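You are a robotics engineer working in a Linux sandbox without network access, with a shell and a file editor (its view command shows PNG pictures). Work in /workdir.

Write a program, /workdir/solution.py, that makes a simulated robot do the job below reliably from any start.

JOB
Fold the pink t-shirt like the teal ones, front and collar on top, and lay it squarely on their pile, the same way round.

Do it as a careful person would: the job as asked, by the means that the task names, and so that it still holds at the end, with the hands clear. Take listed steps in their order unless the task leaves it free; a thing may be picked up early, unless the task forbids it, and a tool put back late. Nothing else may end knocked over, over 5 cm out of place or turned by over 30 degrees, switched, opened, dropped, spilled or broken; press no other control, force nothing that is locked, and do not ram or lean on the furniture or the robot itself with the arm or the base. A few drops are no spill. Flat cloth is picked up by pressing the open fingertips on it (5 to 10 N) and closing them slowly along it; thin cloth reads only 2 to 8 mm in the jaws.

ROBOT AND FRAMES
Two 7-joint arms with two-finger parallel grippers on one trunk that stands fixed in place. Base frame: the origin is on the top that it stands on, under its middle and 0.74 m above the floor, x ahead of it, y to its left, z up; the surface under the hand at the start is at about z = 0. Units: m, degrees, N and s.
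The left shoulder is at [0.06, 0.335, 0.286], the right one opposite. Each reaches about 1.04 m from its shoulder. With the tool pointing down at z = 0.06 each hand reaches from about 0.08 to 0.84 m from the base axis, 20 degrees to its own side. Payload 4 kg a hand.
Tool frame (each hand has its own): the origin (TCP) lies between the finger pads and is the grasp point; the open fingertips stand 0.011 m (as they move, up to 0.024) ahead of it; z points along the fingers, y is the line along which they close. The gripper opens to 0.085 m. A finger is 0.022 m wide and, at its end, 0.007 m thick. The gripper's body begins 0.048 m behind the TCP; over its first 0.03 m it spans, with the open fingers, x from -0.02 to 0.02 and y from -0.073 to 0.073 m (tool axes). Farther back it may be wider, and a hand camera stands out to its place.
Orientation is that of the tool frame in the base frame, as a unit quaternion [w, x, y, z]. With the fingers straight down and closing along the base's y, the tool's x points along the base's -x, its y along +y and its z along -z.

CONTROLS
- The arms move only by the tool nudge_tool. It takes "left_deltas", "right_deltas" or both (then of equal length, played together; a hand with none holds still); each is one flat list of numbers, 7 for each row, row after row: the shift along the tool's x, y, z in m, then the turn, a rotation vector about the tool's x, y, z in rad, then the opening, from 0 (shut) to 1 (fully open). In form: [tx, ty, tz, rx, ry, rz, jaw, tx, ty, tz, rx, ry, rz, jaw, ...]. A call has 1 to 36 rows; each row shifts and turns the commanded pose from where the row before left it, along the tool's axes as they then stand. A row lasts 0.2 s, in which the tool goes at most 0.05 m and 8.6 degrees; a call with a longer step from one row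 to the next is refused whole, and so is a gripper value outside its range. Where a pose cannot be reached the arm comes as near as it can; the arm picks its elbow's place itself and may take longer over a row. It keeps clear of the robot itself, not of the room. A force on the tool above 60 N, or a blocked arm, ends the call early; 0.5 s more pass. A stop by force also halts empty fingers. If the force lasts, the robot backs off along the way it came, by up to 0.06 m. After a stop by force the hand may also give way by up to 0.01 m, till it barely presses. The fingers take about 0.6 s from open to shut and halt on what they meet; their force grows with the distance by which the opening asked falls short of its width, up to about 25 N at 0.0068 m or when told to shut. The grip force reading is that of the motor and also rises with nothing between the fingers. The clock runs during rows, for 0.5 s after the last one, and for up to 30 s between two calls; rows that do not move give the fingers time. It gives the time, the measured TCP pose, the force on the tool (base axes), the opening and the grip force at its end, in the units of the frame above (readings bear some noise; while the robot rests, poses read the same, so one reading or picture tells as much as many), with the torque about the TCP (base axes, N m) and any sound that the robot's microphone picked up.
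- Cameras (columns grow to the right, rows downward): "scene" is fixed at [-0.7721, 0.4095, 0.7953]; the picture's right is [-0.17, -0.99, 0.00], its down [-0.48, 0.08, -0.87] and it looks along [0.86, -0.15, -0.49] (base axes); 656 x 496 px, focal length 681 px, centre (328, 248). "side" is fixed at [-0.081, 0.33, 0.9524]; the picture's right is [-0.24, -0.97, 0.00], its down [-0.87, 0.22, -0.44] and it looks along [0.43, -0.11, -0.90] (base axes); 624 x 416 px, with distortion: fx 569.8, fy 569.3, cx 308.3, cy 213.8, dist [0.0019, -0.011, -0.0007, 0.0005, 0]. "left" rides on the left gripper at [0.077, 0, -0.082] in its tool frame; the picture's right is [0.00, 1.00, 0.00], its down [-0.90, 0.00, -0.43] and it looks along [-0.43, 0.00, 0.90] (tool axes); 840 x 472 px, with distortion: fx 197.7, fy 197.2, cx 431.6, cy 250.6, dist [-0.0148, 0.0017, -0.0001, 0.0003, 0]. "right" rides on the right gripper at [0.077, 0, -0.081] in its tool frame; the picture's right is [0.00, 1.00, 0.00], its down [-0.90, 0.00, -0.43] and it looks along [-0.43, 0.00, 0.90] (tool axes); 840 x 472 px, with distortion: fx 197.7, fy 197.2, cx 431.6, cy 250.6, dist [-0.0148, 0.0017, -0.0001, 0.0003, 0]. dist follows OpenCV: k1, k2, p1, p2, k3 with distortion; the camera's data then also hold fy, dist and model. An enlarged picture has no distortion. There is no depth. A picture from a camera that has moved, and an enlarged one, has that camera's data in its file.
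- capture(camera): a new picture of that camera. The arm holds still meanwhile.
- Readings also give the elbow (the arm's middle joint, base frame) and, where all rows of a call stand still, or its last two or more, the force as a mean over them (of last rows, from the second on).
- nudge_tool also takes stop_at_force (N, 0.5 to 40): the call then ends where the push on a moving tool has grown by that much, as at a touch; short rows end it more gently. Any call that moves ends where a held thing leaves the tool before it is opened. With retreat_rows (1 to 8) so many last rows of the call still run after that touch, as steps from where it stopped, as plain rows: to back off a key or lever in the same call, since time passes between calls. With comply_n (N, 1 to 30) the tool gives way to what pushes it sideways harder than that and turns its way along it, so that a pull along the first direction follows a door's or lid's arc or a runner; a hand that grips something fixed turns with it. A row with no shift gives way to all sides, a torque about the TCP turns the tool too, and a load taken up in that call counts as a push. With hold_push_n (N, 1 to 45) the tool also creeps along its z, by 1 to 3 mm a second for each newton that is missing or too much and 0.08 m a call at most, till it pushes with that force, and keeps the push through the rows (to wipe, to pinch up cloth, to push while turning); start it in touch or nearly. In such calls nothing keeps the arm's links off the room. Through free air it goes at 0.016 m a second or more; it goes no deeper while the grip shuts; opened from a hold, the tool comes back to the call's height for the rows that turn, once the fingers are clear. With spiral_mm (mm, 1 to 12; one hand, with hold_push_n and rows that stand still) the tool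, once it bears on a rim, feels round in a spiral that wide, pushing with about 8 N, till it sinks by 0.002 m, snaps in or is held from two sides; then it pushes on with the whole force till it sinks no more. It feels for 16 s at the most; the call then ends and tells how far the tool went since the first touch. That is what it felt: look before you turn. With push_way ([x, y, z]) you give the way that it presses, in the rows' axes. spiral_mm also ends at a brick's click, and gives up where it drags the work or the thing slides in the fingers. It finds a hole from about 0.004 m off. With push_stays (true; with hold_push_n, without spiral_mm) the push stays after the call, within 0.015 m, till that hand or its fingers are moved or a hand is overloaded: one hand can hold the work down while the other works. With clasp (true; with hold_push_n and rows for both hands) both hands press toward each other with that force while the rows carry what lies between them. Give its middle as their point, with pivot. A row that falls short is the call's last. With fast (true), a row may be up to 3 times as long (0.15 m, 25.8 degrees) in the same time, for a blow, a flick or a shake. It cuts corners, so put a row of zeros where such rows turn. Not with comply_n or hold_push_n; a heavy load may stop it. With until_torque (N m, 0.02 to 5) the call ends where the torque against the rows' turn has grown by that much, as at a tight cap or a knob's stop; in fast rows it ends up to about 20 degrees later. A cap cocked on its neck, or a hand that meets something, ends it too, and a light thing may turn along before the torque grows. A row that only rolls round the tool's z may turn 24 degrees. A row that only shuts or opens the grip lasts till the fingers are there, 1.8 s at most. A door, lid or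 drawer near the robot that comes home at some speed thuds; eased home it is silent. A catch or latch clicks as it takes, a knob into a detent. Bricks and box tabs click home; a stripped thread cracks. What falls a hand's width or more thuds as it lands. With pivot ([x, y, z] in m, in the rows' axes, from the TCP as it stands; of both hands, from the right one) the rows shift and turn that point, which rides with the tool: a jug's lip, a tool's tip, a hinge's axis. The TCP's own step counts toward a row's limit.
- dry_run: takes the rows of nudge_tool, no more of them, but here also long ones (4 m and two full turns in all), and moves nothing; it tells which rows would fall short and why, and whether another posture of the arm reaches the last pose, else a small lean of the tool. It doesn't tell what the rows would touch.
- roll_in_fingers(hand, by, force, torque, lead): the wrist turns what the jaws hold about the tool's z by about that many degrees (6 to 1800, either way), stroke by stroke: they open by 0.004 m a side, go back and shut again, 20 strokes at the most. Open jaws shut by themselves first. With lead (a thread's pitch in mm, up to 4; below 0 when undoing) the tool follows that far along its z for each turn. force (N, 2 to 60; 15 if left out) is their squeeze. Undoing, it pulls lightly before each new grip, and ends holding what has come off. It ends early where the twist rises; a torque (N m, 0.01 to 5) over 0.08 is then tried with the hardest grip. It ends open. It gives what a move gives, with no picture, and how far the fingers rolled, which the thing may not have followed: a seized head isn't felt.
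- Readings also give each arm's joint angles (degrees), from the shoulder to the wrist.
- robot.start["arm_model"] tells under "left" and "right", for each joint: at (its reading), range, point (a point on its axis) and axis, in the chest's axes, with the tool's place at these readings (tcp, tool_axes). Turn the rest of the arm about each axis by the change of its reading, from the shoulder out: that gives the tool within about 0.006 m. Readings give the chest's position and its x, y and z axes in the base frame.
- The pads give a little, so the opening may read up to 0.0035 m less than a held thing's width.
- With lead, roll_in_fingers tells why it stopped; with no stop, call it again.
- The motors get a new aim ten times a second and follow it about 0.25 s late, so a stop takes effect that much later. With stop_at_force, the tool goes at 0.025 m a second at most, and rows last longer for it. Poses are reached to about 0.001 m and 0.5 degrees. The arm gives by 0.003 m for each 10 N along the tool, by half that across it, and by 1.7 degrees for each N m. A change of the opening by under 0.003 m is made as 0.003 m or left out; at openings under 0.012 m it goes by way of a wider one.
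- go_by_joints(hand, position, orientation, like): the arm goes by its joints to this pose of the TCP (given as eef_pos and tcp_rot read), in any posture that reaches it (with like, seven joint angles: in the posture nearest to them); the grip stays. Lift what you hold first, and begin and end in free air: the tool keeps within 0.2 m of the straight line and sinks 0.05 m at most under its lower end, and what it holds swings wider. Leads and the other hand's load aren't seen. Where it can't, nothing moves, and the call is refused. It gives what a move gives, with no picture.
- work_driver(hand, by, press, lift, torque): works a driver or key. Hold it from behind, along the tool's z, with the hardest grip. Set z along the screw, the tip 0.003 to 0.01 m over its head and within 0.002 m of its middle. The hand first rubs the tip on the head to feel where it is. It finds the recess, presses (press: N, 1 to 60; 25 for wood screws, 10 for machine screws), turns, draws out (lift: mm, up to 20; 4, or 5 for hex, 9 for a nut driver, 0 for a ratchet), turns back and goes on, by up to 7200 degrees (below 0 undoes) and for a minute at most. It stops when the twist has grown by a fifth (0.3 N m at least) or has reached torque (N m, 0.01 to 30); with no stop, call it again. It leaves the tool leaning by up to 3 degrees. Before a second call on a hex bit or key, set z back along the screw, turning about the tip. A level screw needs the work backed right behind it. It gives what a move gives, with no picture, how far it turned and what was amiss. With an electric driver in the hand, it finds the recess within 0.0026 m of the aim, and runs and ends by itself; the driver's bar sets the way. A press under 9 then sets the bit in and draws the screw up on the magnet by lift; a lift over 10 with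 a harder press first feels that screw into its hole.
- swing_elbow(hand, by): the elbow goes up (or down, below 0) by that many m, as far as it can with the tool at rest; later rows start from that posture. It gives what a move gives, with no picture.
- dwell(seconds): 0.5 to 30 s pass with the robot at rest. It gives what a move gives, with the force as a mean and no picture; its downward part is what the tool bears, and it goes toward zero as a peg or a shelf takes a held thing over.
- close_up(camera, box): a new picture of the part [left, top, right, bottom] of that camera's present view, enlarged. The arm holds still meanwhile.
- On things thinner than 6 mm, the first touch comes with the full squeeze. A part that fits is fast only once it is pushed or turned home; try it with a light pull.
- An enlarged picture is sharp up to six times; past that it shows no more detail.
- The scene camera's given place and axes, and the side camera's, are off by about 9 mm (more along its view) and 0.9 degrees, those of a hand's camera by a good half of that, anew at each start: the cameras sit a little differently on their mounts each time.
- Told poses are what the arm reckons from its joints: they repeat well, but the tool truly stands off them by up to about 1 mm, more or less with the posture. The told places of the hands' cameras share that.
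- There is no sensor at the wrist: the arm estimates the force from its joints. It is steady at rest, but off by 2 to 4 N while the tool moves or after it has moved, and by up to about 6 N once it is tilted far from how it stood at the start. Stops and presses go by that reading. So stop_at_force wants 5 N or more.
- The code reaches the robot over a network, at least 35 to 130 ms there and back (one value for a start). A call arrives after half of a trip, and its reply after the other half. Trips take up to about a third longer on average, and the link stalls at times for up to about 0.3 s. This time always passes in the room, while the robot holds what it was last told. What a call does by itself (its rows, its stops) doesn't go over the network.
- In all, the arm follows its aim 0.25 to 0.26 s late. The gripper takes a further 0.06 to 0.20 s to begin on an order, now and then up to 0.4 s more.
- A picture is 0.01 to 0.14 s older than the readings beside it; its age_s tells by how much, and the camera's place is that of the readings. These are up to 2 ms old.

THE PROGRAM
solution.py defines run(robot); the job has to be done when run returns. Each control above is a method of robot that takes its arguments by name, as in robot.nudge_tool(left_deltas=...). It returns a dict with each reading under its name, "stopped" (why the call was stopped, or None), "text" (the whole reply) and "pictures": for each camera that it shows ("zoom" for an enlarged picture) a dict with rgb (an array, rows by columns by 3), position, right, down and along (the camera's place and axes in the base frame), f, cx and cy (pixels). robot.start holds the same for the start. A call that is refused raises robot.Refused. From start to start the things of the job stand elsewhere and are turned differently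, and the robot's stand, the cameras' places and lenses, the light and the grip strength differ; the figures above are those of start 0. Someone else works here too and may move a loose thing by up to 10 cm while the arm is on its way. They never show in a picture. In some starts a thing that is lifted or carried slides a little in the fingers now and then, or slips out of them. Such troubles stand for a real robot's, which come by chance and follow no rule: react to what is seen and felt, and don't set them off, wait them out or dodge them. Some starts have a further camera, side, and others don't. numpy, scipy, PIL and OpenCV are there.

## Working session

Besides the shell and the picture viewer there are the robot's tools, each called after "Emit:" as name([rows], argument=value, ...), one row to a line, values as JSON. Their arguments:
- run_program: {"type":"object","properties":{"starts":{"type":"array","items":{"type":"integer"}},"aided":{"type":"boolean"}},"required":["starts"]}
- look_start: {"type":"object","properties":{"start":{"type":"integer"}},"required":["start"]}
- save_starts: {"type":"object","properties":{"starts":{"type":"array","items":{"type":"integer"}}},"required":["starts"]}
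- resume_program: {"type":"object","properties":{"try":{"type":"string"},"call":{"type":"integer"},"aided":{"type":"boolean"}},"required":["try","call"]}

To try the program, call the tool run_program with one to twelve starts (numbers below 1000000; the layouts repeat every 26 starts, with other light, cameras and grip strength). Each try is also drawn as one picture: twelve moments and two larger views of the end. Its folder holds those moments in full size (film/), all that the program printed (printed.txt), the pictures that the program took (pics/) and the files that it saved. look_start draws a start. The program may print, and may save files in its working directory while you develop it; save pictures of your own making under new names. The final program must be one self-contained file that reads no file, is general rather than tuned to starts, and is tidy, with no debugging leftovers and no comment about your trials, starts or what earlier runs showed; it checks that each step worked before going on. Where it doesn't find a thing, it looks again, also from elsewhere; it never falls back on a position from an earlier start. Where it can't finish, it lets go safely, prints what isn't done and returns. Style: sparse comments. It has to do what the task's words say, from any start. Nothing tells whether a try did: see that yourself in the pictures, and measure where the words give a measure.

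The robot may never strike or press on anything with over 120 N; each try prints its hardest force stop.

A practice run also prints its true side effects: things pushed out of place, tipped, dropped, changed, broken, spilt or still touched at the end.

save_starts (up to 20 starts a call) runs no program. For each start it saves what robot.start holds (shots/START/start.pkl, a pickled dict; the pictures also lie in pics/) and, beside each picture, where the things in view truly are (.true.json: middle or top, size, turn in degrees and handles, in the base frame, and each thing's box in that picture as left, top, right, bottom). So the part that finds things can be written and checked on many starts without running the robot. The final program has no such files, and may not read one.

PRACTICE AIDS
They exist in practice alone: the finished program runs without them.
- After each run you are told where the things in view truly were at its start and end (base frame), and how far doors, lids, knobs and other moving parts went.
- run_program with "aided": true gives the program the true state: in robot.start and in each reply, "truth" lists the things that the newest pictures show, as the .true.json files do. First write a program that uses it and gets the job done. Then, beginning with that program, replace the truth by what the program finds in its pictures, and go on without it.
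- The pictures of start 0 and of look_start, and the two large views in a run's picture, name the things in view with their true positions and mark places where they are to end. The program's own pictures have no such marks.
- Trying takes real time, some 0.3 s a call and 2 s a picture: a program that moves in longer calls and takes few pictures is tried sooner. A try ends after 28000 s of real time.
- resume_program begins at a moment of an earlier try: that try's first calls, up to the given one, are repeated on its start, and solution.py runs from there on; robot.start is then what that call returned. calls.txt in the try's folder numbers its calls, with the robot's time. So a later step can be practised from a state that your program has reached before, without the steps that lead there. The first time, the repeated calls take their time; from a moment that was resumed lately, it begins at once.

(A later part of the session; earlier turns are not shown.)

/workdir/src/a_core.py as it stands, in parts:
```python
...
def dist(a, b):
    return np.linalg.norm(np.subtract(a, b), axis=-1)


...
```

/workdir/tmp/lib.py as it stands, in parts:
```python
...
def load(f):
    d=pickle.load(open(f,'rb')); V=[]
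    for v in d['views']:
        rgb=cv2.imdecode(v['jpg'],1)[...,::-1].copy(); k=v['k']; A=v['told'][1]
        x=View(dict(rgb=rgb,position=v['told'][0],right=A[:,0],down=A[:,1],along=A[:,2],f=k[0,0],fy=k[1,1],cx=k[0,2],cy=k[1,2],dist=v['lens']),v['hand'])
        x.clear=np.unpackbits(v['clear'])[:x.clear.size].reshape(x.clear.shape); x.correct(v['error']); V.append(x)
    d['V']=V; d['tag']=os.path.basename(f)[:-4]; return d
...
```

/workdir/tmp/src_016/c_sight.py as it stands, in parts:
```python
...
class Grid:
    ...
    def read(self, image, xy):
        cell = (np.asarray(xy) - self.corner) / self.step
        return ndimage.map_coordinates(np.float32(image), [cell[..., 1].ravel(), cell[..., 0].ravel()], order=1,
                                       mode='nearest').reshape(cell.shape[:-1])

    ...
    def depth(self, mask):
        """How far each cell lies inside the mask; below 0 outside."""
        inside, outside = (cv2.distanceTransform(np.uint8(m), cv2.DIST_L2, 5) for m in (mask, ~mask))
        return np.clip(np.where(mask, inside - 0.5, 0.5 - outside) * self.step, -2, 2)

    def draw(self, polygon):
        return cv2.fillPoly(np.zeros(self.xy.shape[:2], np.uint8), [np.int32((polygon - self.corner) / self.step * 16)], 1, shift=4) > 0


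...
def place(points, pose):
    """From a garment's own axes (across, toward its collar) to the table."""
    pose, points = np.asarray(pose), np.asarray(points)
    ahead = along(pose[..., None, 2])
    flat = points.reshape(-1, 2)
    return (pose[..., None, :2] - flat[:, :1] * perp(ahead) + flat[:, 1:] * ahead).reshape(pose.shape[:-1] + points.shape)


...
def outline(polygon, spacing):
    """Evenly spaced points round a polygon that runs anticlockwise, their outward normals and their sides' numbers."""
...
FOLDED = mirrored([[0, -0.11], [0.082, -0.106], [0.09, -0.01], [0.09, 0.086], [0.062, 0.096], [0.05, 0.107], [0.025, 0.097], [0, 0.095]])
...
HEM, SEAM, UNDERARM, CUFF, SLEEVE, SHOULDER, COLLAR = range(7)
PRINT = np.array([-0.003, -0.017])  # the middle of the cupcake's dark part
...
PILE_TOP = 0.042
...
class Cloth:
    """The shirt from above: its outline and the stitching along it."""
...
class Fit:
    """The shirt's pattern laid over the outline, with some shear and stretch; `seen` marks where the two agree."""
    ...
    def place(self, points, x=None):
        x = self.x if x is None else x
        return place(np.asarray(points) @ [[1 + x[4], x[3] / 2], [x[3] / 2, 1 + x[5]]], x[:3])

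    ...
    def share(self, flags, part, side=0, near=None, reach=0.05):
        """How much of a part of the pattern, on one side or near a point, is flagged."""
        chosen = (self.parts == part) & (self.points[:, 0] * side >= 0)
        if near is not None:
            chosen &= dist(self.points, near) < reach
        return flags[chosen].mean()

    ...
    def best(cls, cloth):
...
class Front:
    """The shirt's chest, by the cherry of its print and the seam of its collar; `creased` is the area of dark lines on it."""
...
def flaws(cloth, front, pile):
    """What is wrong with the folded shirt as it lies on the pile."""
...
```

View /workdir/tmp/m.jpg

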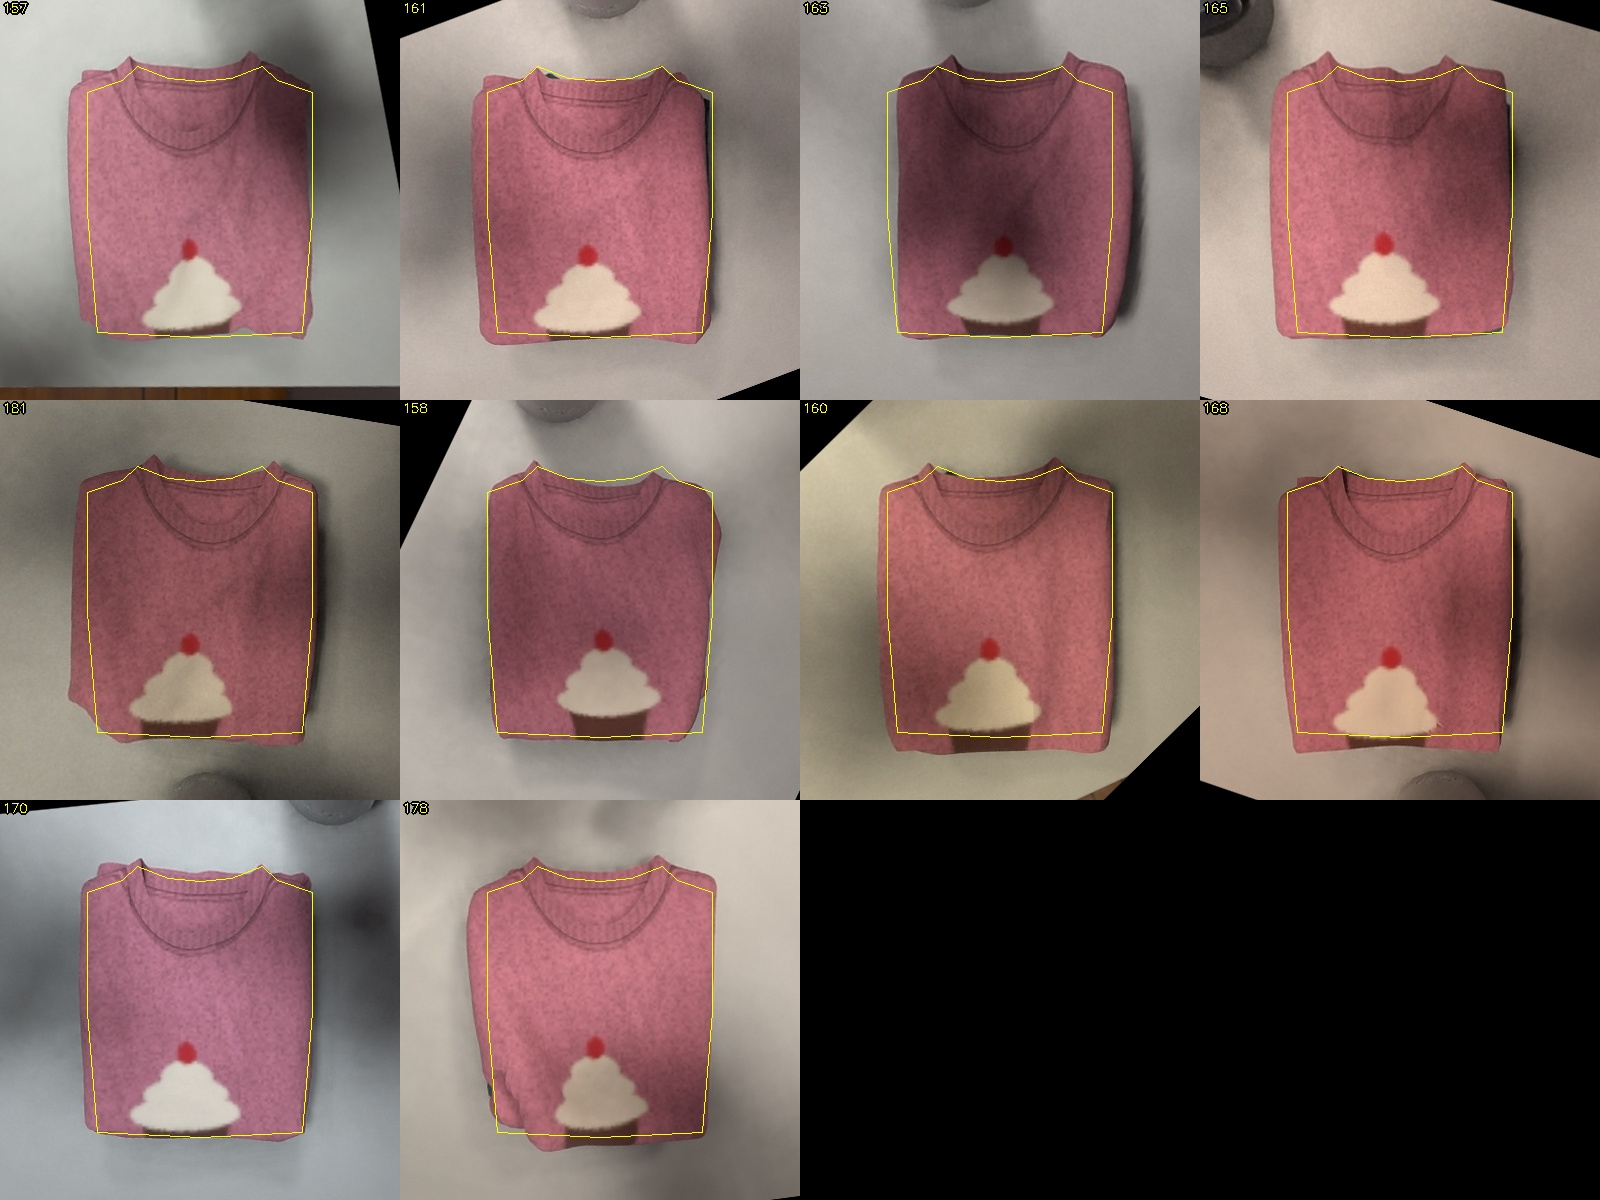

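```bash
cd /workdir; cat tmp/tale.py; python3 tmp/tale.py runs/017_ 0.0025 164 167 158 161; grep -v went runs/017_start164/log.txt | cut -c1-330 | head -90
```

```text
# tale.py DIRPATTERN step starts...   one row for each start
exec(open('/workdir/tmp/lib.py').read())
rows=[]; step=float(sys.argv[2]); skip=os.environ.get('SKIP','first|pilelook'); import re
for s in sys.argv[3:]:
    ims=[]
    for f in sorted(glob.glob(sys.argv[1]+f'start{s}/k*.pkl')):
        if re.search(skip,os.path.basename(f)): continue
        d=load(f); z=0.055 if 'pile' in d['tag'] else 0.004
        c=Cloth(d['V'],d['spot'],d['edges'],z-0.004); g=Grid(c.centre if c.found else d['spot'],0.29,step)
        v=max(d['V'],key=lambda v:v.above(c.grid.xy,z)[3][c.mask].mean() if c.found else 0)
        ims.append(label(show(colour(v,g,z)),f"{s} {d['tag']}"))
    rows.append(ims)
n=max(map(len,rows)); sheet(sum([r+[rows[0][0]*0]*(n-len(r)) for r in rows],[]),n)
[23|31] pile [0.274, 0.113, 2.936] 0.002 4.275 | o [85.2, 85.2] tip [[0.292, 0.151, 0.319], [0.212, -0.014, 0.238]] F [[0, -1, 2], [-1, 0, 0]] q3 [-2.9, -7.0] None
[29|42] flaws ['it is not on the pile'] 0.0 | o [85.2, 85.2] tip [[0.225, -0.074, 0.238], [0.225, -0.325, 0.239]] F [[1, 0, -1], [-1, 2, -1]] q3 [-2.9, 2.1] None
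[29|42] half False False None None None None None | o [85.2, 85.2] tip [[0.225, -0.074, 0.238], [0.225, -0.325, 0.239]] F [[1, 0, -1], [-1, 2, -1]] q3 [-2.9, 2.1] None
[29|43] state 0.288 0.201 0.0 [0.108, -0.262, 0.303, -0.015, -0.015, 0.004] 0 | o [85.2, 85.2] tip [[0.225, -0.074, 0.238], [0.225, -0.325, 0.239]] F [[1, 0, -1], [-1, 2, -1]] q3 [-2.9, 2.1] None
[29|46] option ends 3.288 | o [85.2, 85.2] tip [[0.225, -0.074, 0.238], [0.225, -0.325, 0.239]] F [[1, 0, -1], [-1, 2, -1]] q3 [-2.9, 2.1] None
[29|46] ends plan 22.65 3.288 [0.3, -0.44, 4.712] [[0.186, -0.102], [0.304, -0.241]] 0.33 | o [85.2, 85.2] tip [[0.225, -0.074, 0.238], [0.225, -0.325, 0.239]] F [[1, 0, -1], [-1, 2, -1]] q3 [-2.9, 2.1] None
[56|469] pinched | o [3.2, 4.4] tip [[0.185, -0.102, 0.006], [0.303, -0.239, 0.007]] F [[1, -1, 7], [-2, 0, 8]] q3 [-0.2, -4.2] None
[60|610] up True | o [3.2, 2.8] tip [[0.199, 0.051, 0.417], [0.399, 0.049, 0.42]] F [[0, -1, -1], [-3, 0, 0]] q3 [7.6, -16.8] None
[64|727] stretched 0.341 | o [3.2, 2.8] tip [[0.129, 0.051, 0.417], [0.469, 0.047, 0.421]] F [[0, 1, 0], [-2, 0, 1]] q3 [-0.1, -15.2] None
[68|823] SHORT t: 68.4
left_eef_pos: [0.1418, -0.3265, 0.1161]
left_tcp_rot: [0.076, 0.947, 0.026, -0.311]
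left_contact_force: [0.1, 0.5, -1.8]
left_wrist_torque: [0.21, 0.07, 0.22]
left_opening: 0.0032
left_gripper_force: 7.8
left_joint angles: [66.1, 62.0, -1.0, 50.7, -37.3, 76.6, -57.8]
left_elbow: [0.2161, -0.0081, 0.4831]
left hand out of reach, approached as far as the arm can: row 21 (row 21: the arm woul | o [3.2, 2.8] tip [[0.129, -0.33, 0.099], [0.471, -0.353, 0.079]] F [[0, 0, -2], [-1, 2, 0]] q3 [-1.0, -5.6] None
[68|823] laid True | o [3.2, 2.8] tip [[0.129, -0.33, 0.099], [0.471, -0.353, 0.079]] F [[0, 0, -2], [-1, 2, 0]] q3 [-1.0, -5.6] None
[70|855] SHORT t: 70.5
left_eef_pos: [0.1419, -0.3268, 0.1165]
left_tcp_rot: [0.076, 0.947, 0.026, -0.311]
left_contact_force: [0.3, 0.4, -1.4]
left_wrist_torque: [0.2, 0.06, 0.19]
left_opening: 0.0452
left_gripper_force: 0.1
left_joint angles: [66.1, 62.0, -1.0, 50.7, -37.3, 76.6, -57.8]
left_elbow: [0.2159, -0.0071, 0.4831]
left hand out of reach, approached as far as the arm can: row 6 (row 6: the arm would m | o [45.2, 45.6] tip [[0.129, -0.33, 0.099], [0.471, -0.353, 0.099]] F [[0, 0, -1], [-2, 0, -1]] q3 [-1.0, -5.7] None
[77|945] flaws ['it is not on the pile'] 0.0 | o [45.2, 45.6] tip [[0.242, -0.165, 0.459], [0.32, -0.421, 0.458]] F [[2, 0, -2], [-1, 0, 1]] q3 [0.7, -0.7] None
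[77|945] half False False None None None None None | o [45.2, 45.6] tip [[0.242, -0.165, 0.459], [0.32, -0.421, 0.458]] F [[2, 0, -2], [-1, 0, 1]] q3 [0.7, -0.7] None
[77|946] state 0.623 0.596 0.0 [0.313, -0.291, 4.596, 0.017, -0.023, 0.002] 375 | o [45.2, 45.6] tip [[0.242, -0.165, 0.459], [0.32, -0.421, 0.458]] F [[2, 0, -2], [-1, 0, 1]] q3 [0.7, -0.7] None
[77|947] option side 0.056 | o [45.2, 45.6] tip [[0.242, -0.165, 0.459], [0.32, -0.421, 0.458]] F [[2, 0, -2], [-1, 0, 1]] q3 [0.7, -0.7] None
[77|947] side plan 45.677 0.056 [0.38, -0.46, 4.974] [[0.45, -0.109], [0.45, -0.343]] 0.287 | o [45.2, 45.6] tip [[0.242, -0.165, 0.459], [0.32, -0.421, 0.458]] F [[2, 0, -2], [-1, 0, 1]] q3 [0.7, -0.7] None
[99|1406] pinched | o [3.2, 8.8] tip [[0.451, -0.111, 0.004], [0.451, -0.344, 0.009]] F [[-1, 1, 7], [-3, 1, 7]] q3 [1.8, 1.9] None
[104|1533] up True | o [3.2, 4.8] tip [[0.382, 0.03, 0.439], [0.134, -0.036, 0.44]] F [[1, 0, -1], [-1, 0, 0]] q3 [-11.2, -31.0] None
[106|1619] STOP t: 105.8
left_eef_pos: [0.3939, 0.0369, 0.4602]
left_tcp_rot: [0.116, 0.982, 0.115, 0.094]
left_contact_force: [-3.9, 0.1, -0.1]
left_wrist_torque: [-0.16, 0.14, -0.2]
left_opening: 0.0032
left_gripper_force: 37.5
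left_joint angles: [31.5, 6.2, -10.3, 74.4, 0.3, 82.3, -54.8]
left_elbow: [0.101, 0.31 | o [3.2, 4.8] tip [[0.399, 0.032, 0.439], [0.118, -0.04, 0.441]] F [[-4, 0, 0], [3, 2, 0]] q3 [-10.3, -31.0] stopped in row 8 (left hand): the force on the tool changed by as much as was asked; the commanded pose now lies on the row's line, as far along as the tool got
[106|1619] taut | o [3.2, 4.8] tip [[0.399, 0.032, 0.439], [0.118, -0.04, 0.441]] F [[-4, 0, 0], [3, 2, 0]] q3 [-10.3, -31.0] stopped in row 8 (left hand): the force on the tool changed by as much as was asked; the commanded pose now lies on the row's line, as far along as the tool got
[107|1655] stretched 0.282 | o [3.2, 4.8] tip [[0.394, 0.033, 0.44], [0.122, -0.039, 0.44]] F [[-1, -2, -1], [1, 2, -1]] q3 [-10.5, -30.9] None
[112|1780] laid True | o [3.2, 4.8] tip [[0.517, -0.424, 0.012], [0.243, -0.497, 0.014]] F [[-2, 1, 0], [0, 3, 3]] q3 [-1.9, 7.2] None
[122|1821] flaws ['it is not on the pile'] 0.0 | o [85.2, 85.2] tip [[0.252, -0.18, 0.458], [0.33, -0.437, 0.458]] F [[0, 0, -1], [-1, 0, 0]] q3 [-1.9, 2.7] None
[122|1821] half False False None None None None None | o [85.2, 85.2] tip [[0.252, -0.18, 0.458], [0.33, -0.437, 0.458]] F [[0, 0, -1], [-1, 0, 0]] q3 [-1.9, 2.7] None
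[122|1821] state 0.665 0.82 0.0 [0.277, -0.348, 3.128, -0.012, -0.029, -0.034] 478 | o [85.2, 85.2] tip [[0.252, -0.18, 0.458], [0.33, -0.437, 0.458]] F [[0, 0, -1], [-1, 0, 0]] q3 [-1.9, 2.7] None
[122|1823] option ends 8.591 | o [85.2, 85.2] tip [[0.252, -0.18, 0.458], [0.33, -0.437, 0.458]] F [[0, 0, -1], [-1, 0, 0]] q3 [-1.9, 2.7] None
[122|1825] option ends 0.072 | o [85.2, 85.2] tip [[0.252, -0.18, 0.458], [0.33, -0.437, 0.458]] F [[0, 0, -1], [-1, 0, 0]] q3 [-1.9, 2.7] None
[122|1825] ends plan 35.705 0.072 [-0.04, -0.3, 3.142] [[0.24, -0.517], [0.181, -0.127]] 0.394 | o [85.2, 85.2] tip [[0.252, -0.18, 0.458], [0.33, -0.437, 0.458]] F [[0, 0, -1], [-1, 0, 0]] q3 [-1.9, 2.7] None
[143|1943] pinched | o [2.8, 4.8] tip [[0.183, -0.127, 0.006], [0.239, -0.515, 0.005]] F [[1, 1, 9], [-1, 0, 6]] q3 [-1.3, -2.1] None
[147|2000] up True | o [2.8, 4.8] tip [[0.49, -0.105, 0.414], [0.489, -0.497, 0.418]] F [[0, 1, 0], [-1, 0, 0]] q3 [-0.4, -10.6] None
[149|2023] stretched 0.404 | o [2.8, 4.8] tip [[0.49, -0.099, 0.414], [0.489, -0.503, 0.418]] F [[0, -1, 0], [-1, 1, 0]] q3 [-0.4, -10.3] None
[155|2099] laid True | o [2.4, 4.8] tip [[-0.032, -0.109, 0.016], [-0.031, -0.486, 0.013]] F [[12, -15, 5], [17, 14, 6]] q3 [-9.7, 15.8] None
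[157|2130] SHORT t: 157.4
left_eef_pos: [-0.0193, -0.1233, 0.0414]
left_tcp_rot: [0.045, 0.72, -0.683, -0.119]
left_contact_force: [0.7, -0.8, -0.2]
left_wrist_torque: [0.19, 0.18, 0.17]
left_opening: 0.0448
left_gripper_force: 0.0
left_joint angles: [84.8, 44.4, -9.3, 98.2, -10.4, 43.6, 3.2]
left_elbow: [0.0921, 0.038, 0.5869]
left hand out of reach, approached as far as the arm can: row 1 (row 1: the arm can't t | o [44.8, 44.8] tip [[-0.024, -0.121, 0.02], [-0.025, -0.474, 0.013]] F [[1, -1, 0], [-1, 0, 0]] q3 [-9.3, 15.4] None
[174|2264] flaws ['it is not on the pile'] 0.0 | o [44.8, 44.8] tip [[0.168, -0.054, 0.46], [0.167, -0.497, 0.458]] F [[-1, 0, 0], [-1, 1, 0]] q3 [3.4, 1.6] None
[174|2264] half False False None None None None None | o [44.8, 44.8] tip [[0.168, -0.054, 0.46], [0.167, -0.497, 0.458]] F [[-1, 0, 0], [-1, 1, 0]] q3 [3.4, 1.6] None
[174|2265] state 0.838 0.546 0.0 [0.061, -0.34, 2.895, 0.03, -0.04, -0.005] 0 | o [44.8, 44.8] tip [[0.168, -0.054, 0.46], [0.167, -0.497, 0.458]] F [[-1, 0, 0], [-1, 1, 0]] q3 [3.4, 1.6] None
[174|2267] option hem 0.327 | o [44.8, 44.8] tip [[0.168, -0.054, 0.46], [0.167, -0.497, 0.458]] F [[-1, 0, 0], [-1, 1, 0]] q3 [3.4, 1.6] None
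[174|2267] hem plan 37.259 0.327 [0.34, -0.42, 4.974] [[0.271, -0.249], [0.197, -0.523]] 0.288 | o [44.8, 44.8] tip [[0.168, -0.054, 0.46], [0.167, -0.497, 0.458]] F [[-1, 0, 0], [-1, 1, 0]] q3 [3.4, 1.6] None
[194|2396] pinched | o [4.0, 3.2] tip [[0.272, -0.251, 0.004], [0.197, -0.522, 0.006]] F [[0, 2, 7], [0, 1, 7]] q3 [-1.7, -2.6] None
[200|2501] up True | o [4.0, 2.8] tip [[0.087, -0.022, 0.417], [0.364, 0.051, 0.417]] F [[0, 2, -2], [-1, 0, 0]] q3 [13.9, -53.1] None
[202|2516] stretched 0.298 | o [4.0, 2.8] tip [[0.082, -0.023, 0.416], [0.37, 0.053, 0.417]] F [[0, 1, 0], [-2, 0, 0]] q3 [13.5, -52.7] None
[207|2569] laid True | o [3.6, 2.8] tip [[0.197, -0.46, 0.015], [0.484, -0.382, 0.012]] F [[0, 2, 0], [-1, 0, 2]] q3 [10.1, -37.4] None
[219|2595] flaws ['it is not on the pile'] 0.0 | o [85.2, 85.2] tip [[0.233, -0.114, 0.459], [0.311, -0.369, 0.459]] F [[0, -1, -2], [-1, 2, 0]] q3 [-1.0, -1.6] None
[219|2595] result the pink shirt is not finished: it is not on the pile | o [85.2, 85.2] tip [[0.233, -0.114, 0.459], [0.311, -0.369, 0.459]] F [[0, -1, -2], [-1, 2, 0]] q3 [-1.0, -1.6] None
```

View /workdir/tmp/m.jpg

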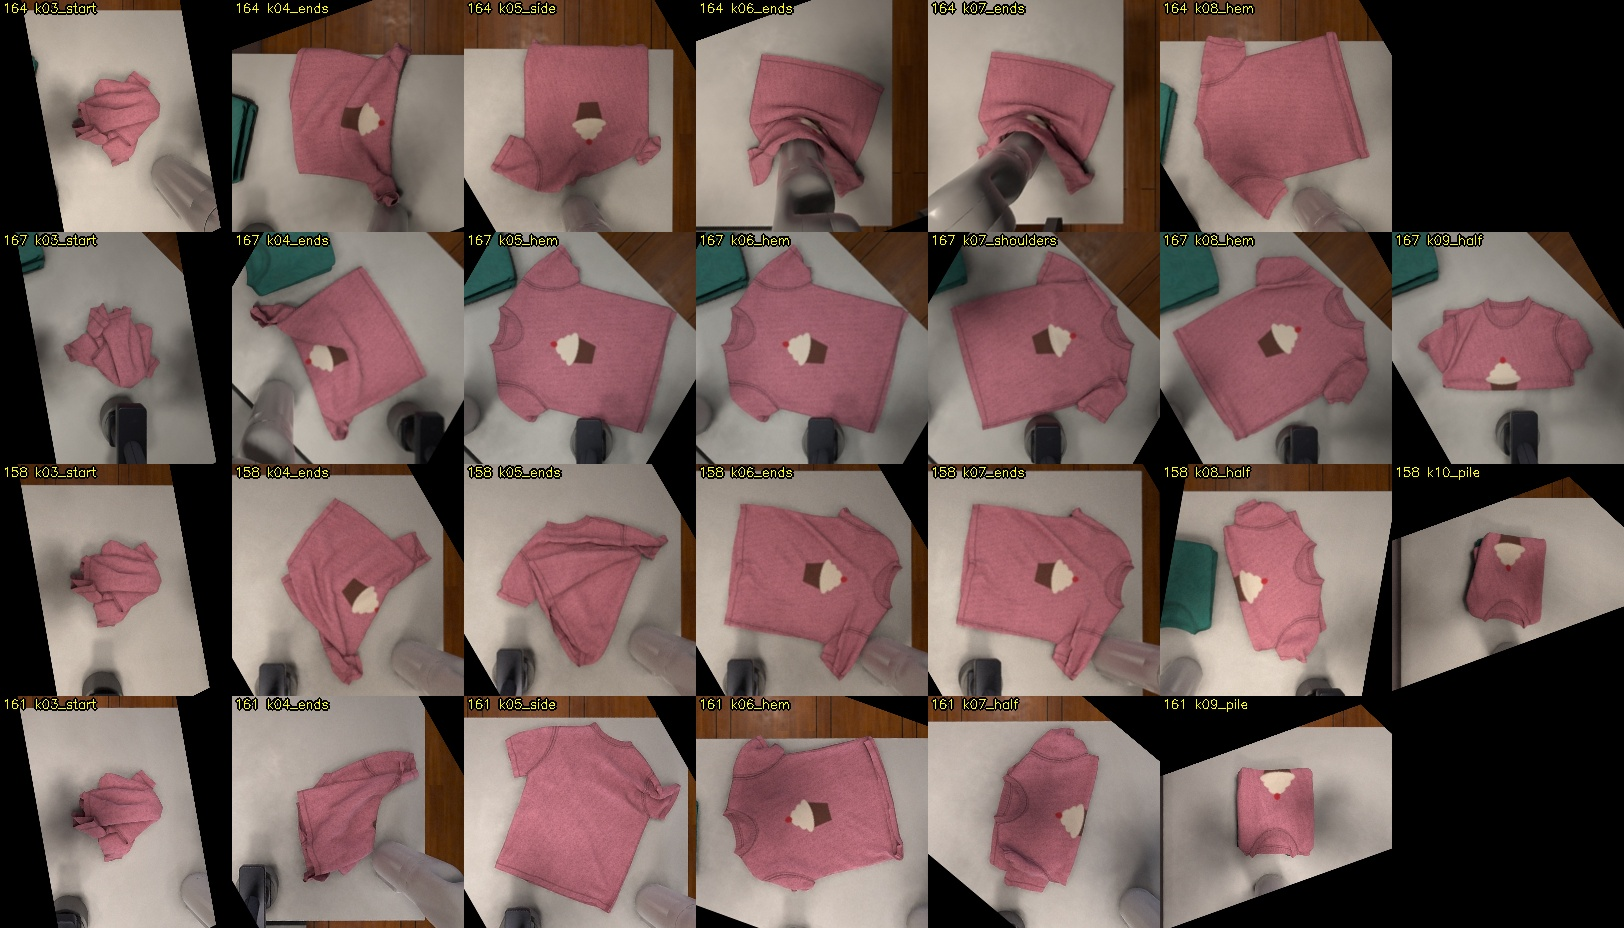

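```bash
cd /workdir; head -c 1500 runs/017_start164/calls.txt; echo; grep -n -i -E "reach|short|would" runs/017_start164/calls.txt runs/017_start164/printed.txt | cut -c1-600 | head; grep -v went runs/017_start167/log.txt | grep -E "state|option|plan|again|STOP" | cut -c1-150; grep -h went runs/017_*/log.txt runs/016_*/log.txt | awk '{print $6}' | sort -n | awk '{a[NR]=$1} END{print NR, a[int(NR/2)], a[int(NR*.9)], a[int(NR*.99)], a[NR]}'; grep -h went runs/017_*/log.txt runs/016_*/log.txt | awk '$6>15' | cut -c1-200
```

```text
1 8.0 s go_by_joints
2 15.9 s go_by_joints
3 16.0 s capture
4 16.1 s capture
5 20.4 s go_by_joints
6 22.7 s go_by_joints
7 22.8 s close_up
8 22.8 s close_up
9 27.4 s go_by_joints
10 29.4 s go_by_joints
11 29.5 s close_up
12 29.6 s close_up
13 40.6 s go_by_joints
14 43.1 s go_by_joints
15 44.2 s nudge_tool
16 55.8 s nudge_tool
17 59.5 s nudge_tool
18 63.6 s nudge_tool
19 68.4 s nudge_tool
20 70.5 s nudge_tool
21 73.7 s go_by_joints
22 76.8 s go_by_joints
23 76.9 s close_up
24 77.0 s close_up
25 86.5 s go_by_joints
26 90.4 s go_by_joints
27 91.9 s nudge_tool
28 99.4 s nudge_tool
29 103.7 s nudge_tool
30 105.8 s nudge_tool
31 106.6 s nudge_tool
32 112.0 s nudge_tool
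33 114.7 s nudge_tool
34 118.2 s go_by_joints
35 122.1 s go_by_joints
36 122.1 s close_up
37 122.2 s close_up
38 131.4 s go_by_joints
39 134.1 s go_by_joints
40 135.3 s nudge_tool
41 143.0 s nudge_tool
42 147.3 s nudge_tool
43 149.0 s nudge_tool
44 154.7 s nudge_tool
45 157.4 s nudge_tool
46 162.8 s go_by_joints
47 166.3 s go_by_joints
48 167.8 s go_by_joints
49 167.8 s close_up
50 167.9 s close_up
51 168.4 s capture
52 168.5 s capture
53 171.9 s go_by_joints
54 173.8 s go_by_joints
55 173.9 s close_up
56 174.0 s close_up
57 182.2 s go_by_joints
58 185.5 s go_by_joints
59 186.9 s nudge_tool
60 194.3 s nudge_tool
61 200.0 s nudge_tool
62 201.7 s nudge_tool
63 206.9 s nudge_tool
64 210.2 s nudge_tool
65 213.2 s go_by_joints
66 217.6 s go_by_joints
67 219.3 s go_by_joints
68 219.3 s close_up
69 219.4 s close_up

[30|39] state 0.316 0.201 0.0 [0.178, -0.13, 4.151, -0.022, 0.002, -0.003] 0 | o [85.1, 85.1] tip [[0.185, 0.141, 0.239], [0.185, -0.11, 0.238]] F [[1
[30|42] option ends 0.088 | o [85.1, 85.1] tip [[0.185, 0.141, 0.239], [0.185, -0.11, 0.238]] F [[1, -1, -1], [0, 1, 1]] q3 [-1.8, -1.2] None
[30|43] ends plan 23.864 0.088 [0.12, 0.28, 2.094] [[0.259, 0.05], [0.13, -0.077]] 0.33 | o [85.1, 85.1] tip [[0.185, 0.141, 0.239], [0.185, -0.11, 0.
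[76|851] state 0.926 0.635 0.0 [0.148, 0.211, 2.117, -0.005, -0.014, -0.004] 294 | o [84.8, 84.8] tip [[0.292, 0.187, 0.459], [0.137, 0.025, 0.458]] F
[76|853] option hem 2.631 | o [84.8, 84.8] tip [[0.292, 0.187, 0.459], [0.137, 0.025, 0.458]] F [[3, 0, -1], [0, 2, 1]] q3 [4.8, -3.2] None
[76|853] hem plan 53.694 2.631 [0.18, -0.14, 4.451] [[0.368, 0.127], [0.12, -0.021]] 0.288 | o [84.8, 84.8] tip [[0.292, 0.187, 0.459], [0.137, 0.025,
[119|1492] state 1.192 0.949 0.0 [0.221, 0.04, 1.34, 0.027, 0.004, -0.002] 427 | o [85.1, 85.1] tip [[0.161, 0.165, 0.459], [0.161, -0.088, 0.458]] F 
[119|1493] option shoulders 0.576 | o [85.1, 85.1] tip [[0.161, 0.165, 0.459], [0.161, -0.088, 0.458]] F [[2, 0, 0], [1, 1, 1]] q3 [-0.6, -1.7] None
[119|1494] shoulders plan 41.128 0.576 [0.28, -0.14, 4.974] [[0.135, 0.212], [0.377, 0.158]] 0.25 | o [85.1, 85.1] tip [[0.161, 0.165, 0.459], [0.161,
[139|1766] STOP t: 138.6
[142|1804] again ['right'] | o [1.9, 0.0] tip [[0.132, 0.214, 0.01], [0.374, 0.159, 0.026]] F [[1, 2, 8], [0, 1, 2]] q3 [-2.0, -2.4] None
[179|2129] state 1.286 0.959 0.0 [0.219, -0.004, 4.991, 0.048, 0.002, -0.035] 433 | o [85.1, 84.8] tip [[0.347, 0.101, 0.459], [0.191, -0.152, 0.458]]
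[179|2132] option hem 0.111 | o [85.1, 84.8] tip [[0.347, 0.101, 0.459], [0.191, -0.152, 0.458]] F [[1, 0, -1], [2, 1, 0]] q3 [0.8, -0.4] None
[179|2132] hem plan 39.445 0.111 [0.16, 0.2, 2.094] [[0.033, 0.132], [0.311, 0.208]] 0.288 | o [85.1, 84.8] tip [[0.347, 0.101, 0.459], [0.191, -0.152
[225|2354] state 1.186 0.956 0.0 [0.248, 0.045, 5.235, 0.021, 0.007, -0.006] 459 | o [85.1, 85.1] tip [[0.195, 0.165, 0.459], [0.196, -0.088, 0.458]] 
[225|2357] option half 0.004 | o [85.1, 85.1] tip [[0.195, 0.165, 0.459], [0.196, -0.088, 0.458]] F [[2, 1, -1], [1, 1, 0]] q3 [0.7, 1.4] None
[225|2357] half plan 8.709 0.004 [0.12, 0.02, 3.142] [[0.115, -0.024], [0.375, 0.119]] 0.292 | o [85.1, 85.1] tip [[0.195, 0.165, 0.459], [0.196, -0.0
696 1.6 4.4 11.7 15.498
[20|25] went left [1, 0] 15.148 0.001 | o [85.1, 85.1] tip [[0.359, 0.346, 0.318], [0.326, -0.161, 0.398]] F [[0, 0, 1], [1, 1, 1]] q3 [15.1, -1.2] None
[126|785] went right [1, 3] 15.162 0.001 | o [85.2, 85.2] tip [[0.191, -0.041, 0.104], [0.062, -0.257, 0.328]] F [[2, 0, 0], [-2, 3, -1]] q3 [0.3, -14.9] None
[24|32] went left [1, 1] 15.498 0.0 | o [85.3, 85.3] tip [[0.24, 0.029, 0.319], [0.24, -0.222, 0.238]] F [[-2, -5, -1], [0, 0, 0]] q3 [-14.3, 1.7] None
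```

```bash
cd /workdir; python3 - <<'E'
import json,glob
for f in sorted(glob.glob('shots/1/pics/*left*.true.json')+glob.glob('shots/1/*left*.true.json'))[:1]:
    print(f); print(json.dumps(json.load(open(f)))[:2500])
E
ls runs/017_start160/film; ls runs/017_start160/pics | head -30
```

```text
shots/1/pics/000_left.true.json
{"time_s": 0.0, "things": [{"name": "pink t-shirt", "centre": [0.205, -0.03, 0.028], "corners": [[0.312, -0.082, 0.013], [0.192, 0.082, 0.011], [0.079, -0.011, 0.008], [0.225, -0.127, 0.038]], "top_z": 0.073, "own_corners": [[0.27, -0.031, 0.002], [0.221, 0.046, 0.002], [0.184, 0.065, 0.001], [0.268, -0.098, 0.001]], "lies_open": 0.2, "neck": [0.103, -0.034, 0.002], "box": [273, -3, 425, 117]}, {"name": "folded teal t-shirt", "centre": [0.295, 0.294, 0.031], "size": [0.189, 0.229, 0.021], "yaw": 89.0, "tilt": 0, "foot_top_z": [0.021, 0.042], "box": [496, 3, 636, 173]}, {"name": "folded teal t-shirt", "centre": [0.285, 0.292, 0.01], "size": [0.189, 0.229, 0.021], "yaw": 87.0, "tilt": 0, "foot_top_z": [-0.002, 0.022], "box": [488, 4, 537, 164]}]}
00_0s.png
01_17s.png
02_36s.png
03_54s.png
04_67s.png
05_95s.png
06_109s.png
07_131s.png
08_145s.png
09_162s.png
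10_195s.png
11_211s.png
000_left.json
000_left.png
000_right.json
000_right.png
000_scene.json
000_scene.png
000_side.json
000_side.png
005_left.json
005_left.png
006_right.json
006_right.png
010_zoom.json
010_zoom.png
011_zoom.json
011_zoom.png
015_zoom.json
015_zoom.png
016_zoom.json
016_zoom.png
033_zoom.json
033_zoom.png
034_zoom.json
034_zoom.png
050_zoom.json
050_zoom.png
051_zoom.json
051_zoom.png
061_scene.json
061_scene.png
```

View /workdir/runs/017_start160/film.png

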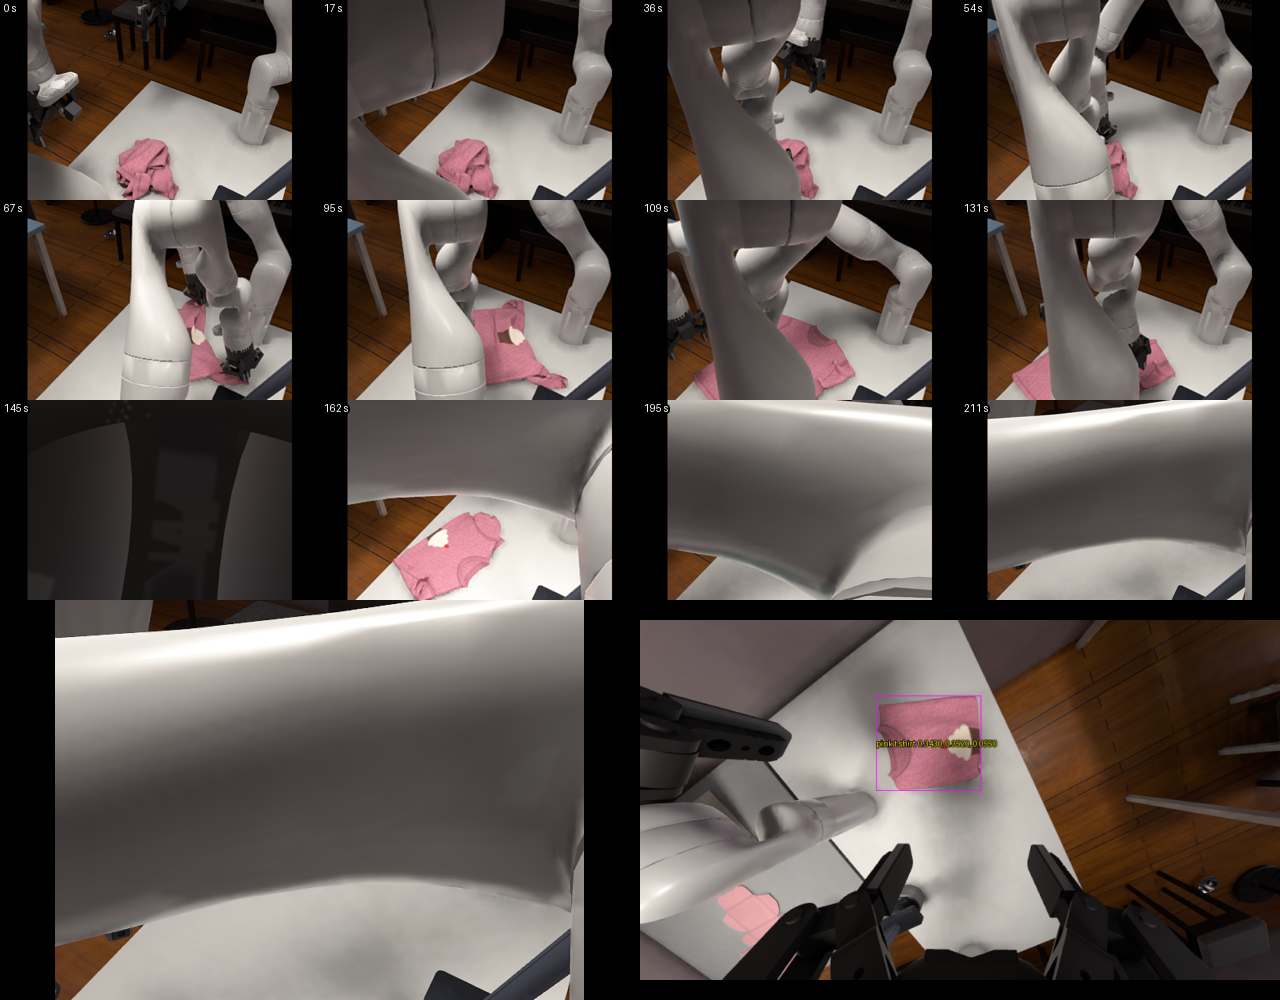

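```bash
cd /workdir; cat > tmp/d1.py <<'E'
exec(open('/workdir/tmp/lib.py').read())
for f in sys.argv[1:]:
    d=load(f); c=Cloth(d['V'],d['spot'],d['edges']); fit=Fit.best(c)
    print(f,fit.cover,fit.x[4],[fit.share(fit.seen, SEAM, side, [0.158 * side, -0.04], 0.06) for side in (1,-1)],fit.share(fit.seen, SHOULDER),len(c.print),dist(c.print.mean(0), fit.place(PRINT)),c.hidden.mean())
E
python3 tmp/d1.py runs/017_start167/k0[5678]*.pkl
cat > tmp/d2.py <<'E'
exec(open('/workdir/tmp/lib.py').read())
np.set_printoptions(suppress=True,linewidth=200)
for f in sorted(glob.glob('/workdir/runs/01[5-9]_start*/k*_pile.pkl')):
    d=load(f); c=Cloth(d['V'],d['spot'],d['edges'],PILE_TOP+0.012); fr=Front(c); p=d['pile']; w=flaws(c,fr,p); L=flaws.last
    pts=place(outline(FOLDED,0.005)[0],p); short=-c.grid.read(c.grid.depth(c.mask),pts).min(); beyond=-c.grid.depth(c.grid.draw(place(FOLDED,p)))[c.mask].min()
    B=np.array([0.0945,0.1145])
    print(f[14:26],f[-12:-9],'edge',np.abs(np.r_[L[:2]+B,L[2:4]-B]).max().round(3),'size',(L[2:4]-L[:2]-2*B).round(3),'out',L[4:8],'fill',L[8],'short',round(short,3),'beyond',round(beyond,3),'collar',L[9:],'creased',fr.found and round(fr.creased*1e6),len(w))
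E
python3 tmp/d2.py
```

```text
runs/017_start167/k05_hem.pkl 0.9515349630471859 0.002813011776719245 [np.float64(1.0), np.float64(0.6)] 1.0 376 0.007106475531178563 0.07329842931937172
runs/017_start167/k06_hem.pkl 0.9520712084902431 0.0012274391119780942 [np.float64(1.0), np.float64(0.6)] 1.0 382 0.005918417942489701 0.07349081364829396
runs/017_start167/k07_shoulders.pkl 0.9585269721748338 0.000896050608411528 [np.float64(0.7), np.float64(1.0)] 1.0 386 0.016616703375775945 0.03804347826086957
runs/017_start167/k08_hem.pkl 0.953049645390071 0.007259626271069617 [np.float64(1.0), np.float64(1.0)] 1.0 447 0.010532834921353672 0.0
015_start104 k11 edge 0.01 size [-0.004  0.004] out [0.003 0.002 0.003 0.003] fill 0.92 short 0.017 beyond 0.015 collar [-0.01   0.023  0.018] creased 0 0
015_start107 k08 edge 0.008 size [-0.007 -0.006] out [0.002 0.003 0.007 0.003] fill 0.92 short 0.012 beyond 0.011 collar [-0.007  0.02   0.044] creased 0 0
015_start110 k08 edge 0.003 size [-0.002 -0.001] out [0.002 0.004 0.01  0.003] fill 0.903 short 0.007 beyond 0.011 collar [-0.007  0.017  0.032] creased 0 0
015_start112 k09 edge 0.007 size [-0.01  -0.004] out [0.002 0.003 0.008 0.002] fill 0.937 short 0.006 beyond 0.007 collar [-0.007  0.014 -0.002] creased 0 0
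015_start116 k08 edge 0.004 size [-0.007 -0.001] out [0.003 0.004 0.009 0.001] fill 0.92 short 0.003 beyond 0.009 collar [-0.001  0.017 -0.021] creased 0 0
015_start117 k08 edge 0.006 size [-0.006 -0.008] out [0.002 0.002 0.006 0.003] fill 0.924 short 0.018 beyond 0.016 collar [ 0.004  0.019 -0.037] creased 0 0
015_start119 k08 edge 0.008 size [-0.003 -0.007] out [0.001 0.004 0.009 0.002] fill 0.933 short 0.004 beyond 0.012 collar [ 0.003  0.017 -0.032] creased 0 0
015_start122 k08 edge 0.006 size [ 0.003 -0.003] out [0.006 0.005 0.008 0.001] fill 0.907 short 0.012 beyond 0.017 collar [ 0.004  0.034 -0.039] creased 0 1
015_start122 k20 edge 0.01 size [0.001 0.012] out [0.006 0.002 0.012 0.005] fill 0.88 short 0.007 beyond 0.014 collar [-0.004  0.016 -0.006] creased 5 1
015_start124 k12 edge 0.013 size [-0.005  0.008] out [0.005 0.008 0.012 0.007] fill 0.857 short 0.018 beyond 0.017 collar [ 0.002  0.023 -0.016] creased 3 0
015_start125 k08 edge 0.009 size [-0.009 -0.002] out [0.004 0.004 0.009 0.003] fill 0.907 short 0.007 beyond 0.011 collar [ 0.003  0.018 -0.014] creased 0 0
015_start126 k15 edge 0.026 size [-0.006  0.017] out [0.01  0.004 0.007 0.016] fill 0.836 short 0.019 beyond 0.03 collar [ 0.003  0.029 -0.015] creased 6 3
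015_start129 k08 edge 0.005 size [-0.002  0.   ] out [0.006 0.005 0.01  0.001] fill 0.879 short 0.013 beyond 0.009 collar [-0.004  0.016 -0.054] creased 0 0
016_start130 k08 edge 0.01 size [-0.008  0.006] out [0.002 0.003 0.008 0.004] fill 0.915 short 0.006 beyond 0.016 collar [0.001 0.009 0.021] creased 0 0
016_start133 k09 edge 0.011 size [-0.001 -0.005] out [0.002 0.003 0.011 0.002] fill 0.913 short 0.008 beyond 0.011 collar [-0.002  0.003  0.019] creased 0 0
016_start136 k08 edge 0.003 size [-0.004  0.001] out [0.003 0.003 0.012 0.002] fill 0.919 short 0.003 beyond 0.012 collar [-0.004  0.012  0.04 ] creased 0 0
016_start138 k11 edge 0.062 size [-0.003  0.045] out [0.004 0.014 0.017 0.022] fill 0.783 short 0.03 beyond 0.067 collar [-0.018  0.018  0.155] creased 290 4
016_start140 k08 edge 0.009 size [-0.001 -0.002] out [0.007 0.002 0.012 0.003] fill 0.89 short 0.01 beyond 0.013 collar [-0.009  0.005  0.044] creased 0 0
016_start141 k08 edge 0.046 size [0.004 0.024] out [0.017 0.004 0.014 0.019] fill 0.792 short 0.026 beyond 0.049 collar [ 0.008  0.01  -0.118] creased 247 3
016_start142 k08 edge 0.039 size [0.    0.031] out [0.009 0.003 0.014 0.014] fill 0.838 short 0.015 beyond 0.043 collar [ 0.003  0.014 -0.059] creased 58 3
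016_start142 k09 edge 0.036 size [-0.003  0.028] out [0.008 0.002 0.013 0.013] fill 0.853 short 0.014 beyond 0.039 collar [ 0.004  0.013 -0.064] creased 35 2
016_start146 k08 edge 0.016 size [-0.009  0.012] out [0.002 0.007 0.01  0.011] fill 0.878 short 0.019 beyond 0.021 collar [-0.002  0.008  0.052] creased 22 1
016_start148 k08 edge 0.011 size [-0.001 -0.003] out [0.002 0.004 0.01  0.003] fill 0.914 short 0.006 beyond 0.014 collar [-0.001  0.004  0.01 ] creased 0 0
016_start150 k10 edge 0.008 size [-0.014 -0.007] out [0.002 0.006 0.008 0.006] fill 0.877 short 0.028 beyond 0.007 collar [-0.007  0.011  0.013] creased 0 0
016_start152 k14 edge 0.009 size [ 0.004 -0.008] out [0.003 0.004 0.009 0.003] fill 0.922 short 0.007 beyond 0.016 collar [-0.001  0.015  0.046] creased 0 0
016_start155 k08 edge 0.053 size [-0.002  0.061] out [0.007 0.003 0.012 0.018] fill 0.825 short 0.014 beyond 0.058 collar [-0.001  0.023 -0.037] creased 43 3
016_start155 k09 edge 0.053 size [-0.002  0.058] out [0.007 0.003 0.01  0.018] fill 0.831 short 0.015 beyond 0.058 collar [-0.001  0.021 -0.035] creased 52 3
017_start157 k08 edge 0.01 size [ 0.005 -0.003] out [0.002 0.003 0.01  0.003] fill 0.914 short 0.004 beyond 0.015 collar [-0.004  0.018  0.05 ] creased 0 0
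017_start158 k10 edge 0.006 size [-0.003 -0.006] out [0.009 0.002 0.015 0.001] fill 0.882 short 0.012 beyond 0.005 collar [-0.009  0.006  0.07 ] creased 0 0
017_start160 k08 edge 0.004 size [0.    0.001] out [0.002 0.002 0.012 0.002] fill 0.92 short 0.006 beyond 0.01 collar [-0.008  0.012  0.051] creased 0 0
017_start161 k09 edge 0.01 size [ 0.004 -0.009] out [0.003 0.003 0.009 0.001] fill 0.934 short 0.007 beyond 0.013 collar [-0.001  0.013  0.007] creased 0 0
017_start163 k08 edge 0.011 size [0. 0.] out [0.003 0.002 0.013 0.002] fill 0.916 short 0.009 beyond 0.017 collar [-0.007  0.017  0.011] creased 0 0
017_start165 k08 edge 0.01 size [0.007 0.   ] out [0.004 0.001 0.011 0.002] fill 0.918 short 0.005 beyond 0.015 collar [-0.006  0.016  0.032] creased 0 0
017_start168 k08 edge 0.007 size [-0.001  0.003] out [0.002 0.003 0.012 0.001] fill 0.918 short 0.002 beyond 0.015 collar [ 0.002  0.019 -0.007] creased 0 0
017_start170 k08 edge 0.004 size [-0.001 -0.004] out [0.001 0.002 0.01  0.002] fill 0.931 short 0.001 beyond 0.017 collar [-0.001  0.017 -0.021] creased 0 0
017_start178 k08 edge 0.009 size [ 0.009 -0.005] out [0.004 0.006 0.01  0.005] fill 0.886 short 0.008 beyond 0.013 collar [0.003 0.008 0.008] creased 132 0
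017_start181 k08 edge 0.007 size [0.008 0.001] out [0.002 0.002 0.01  0.003] fill 0.909 short 0.006 beyond 0.016 collar [ 0.012  0.012 -0.093] creased 0 0
```

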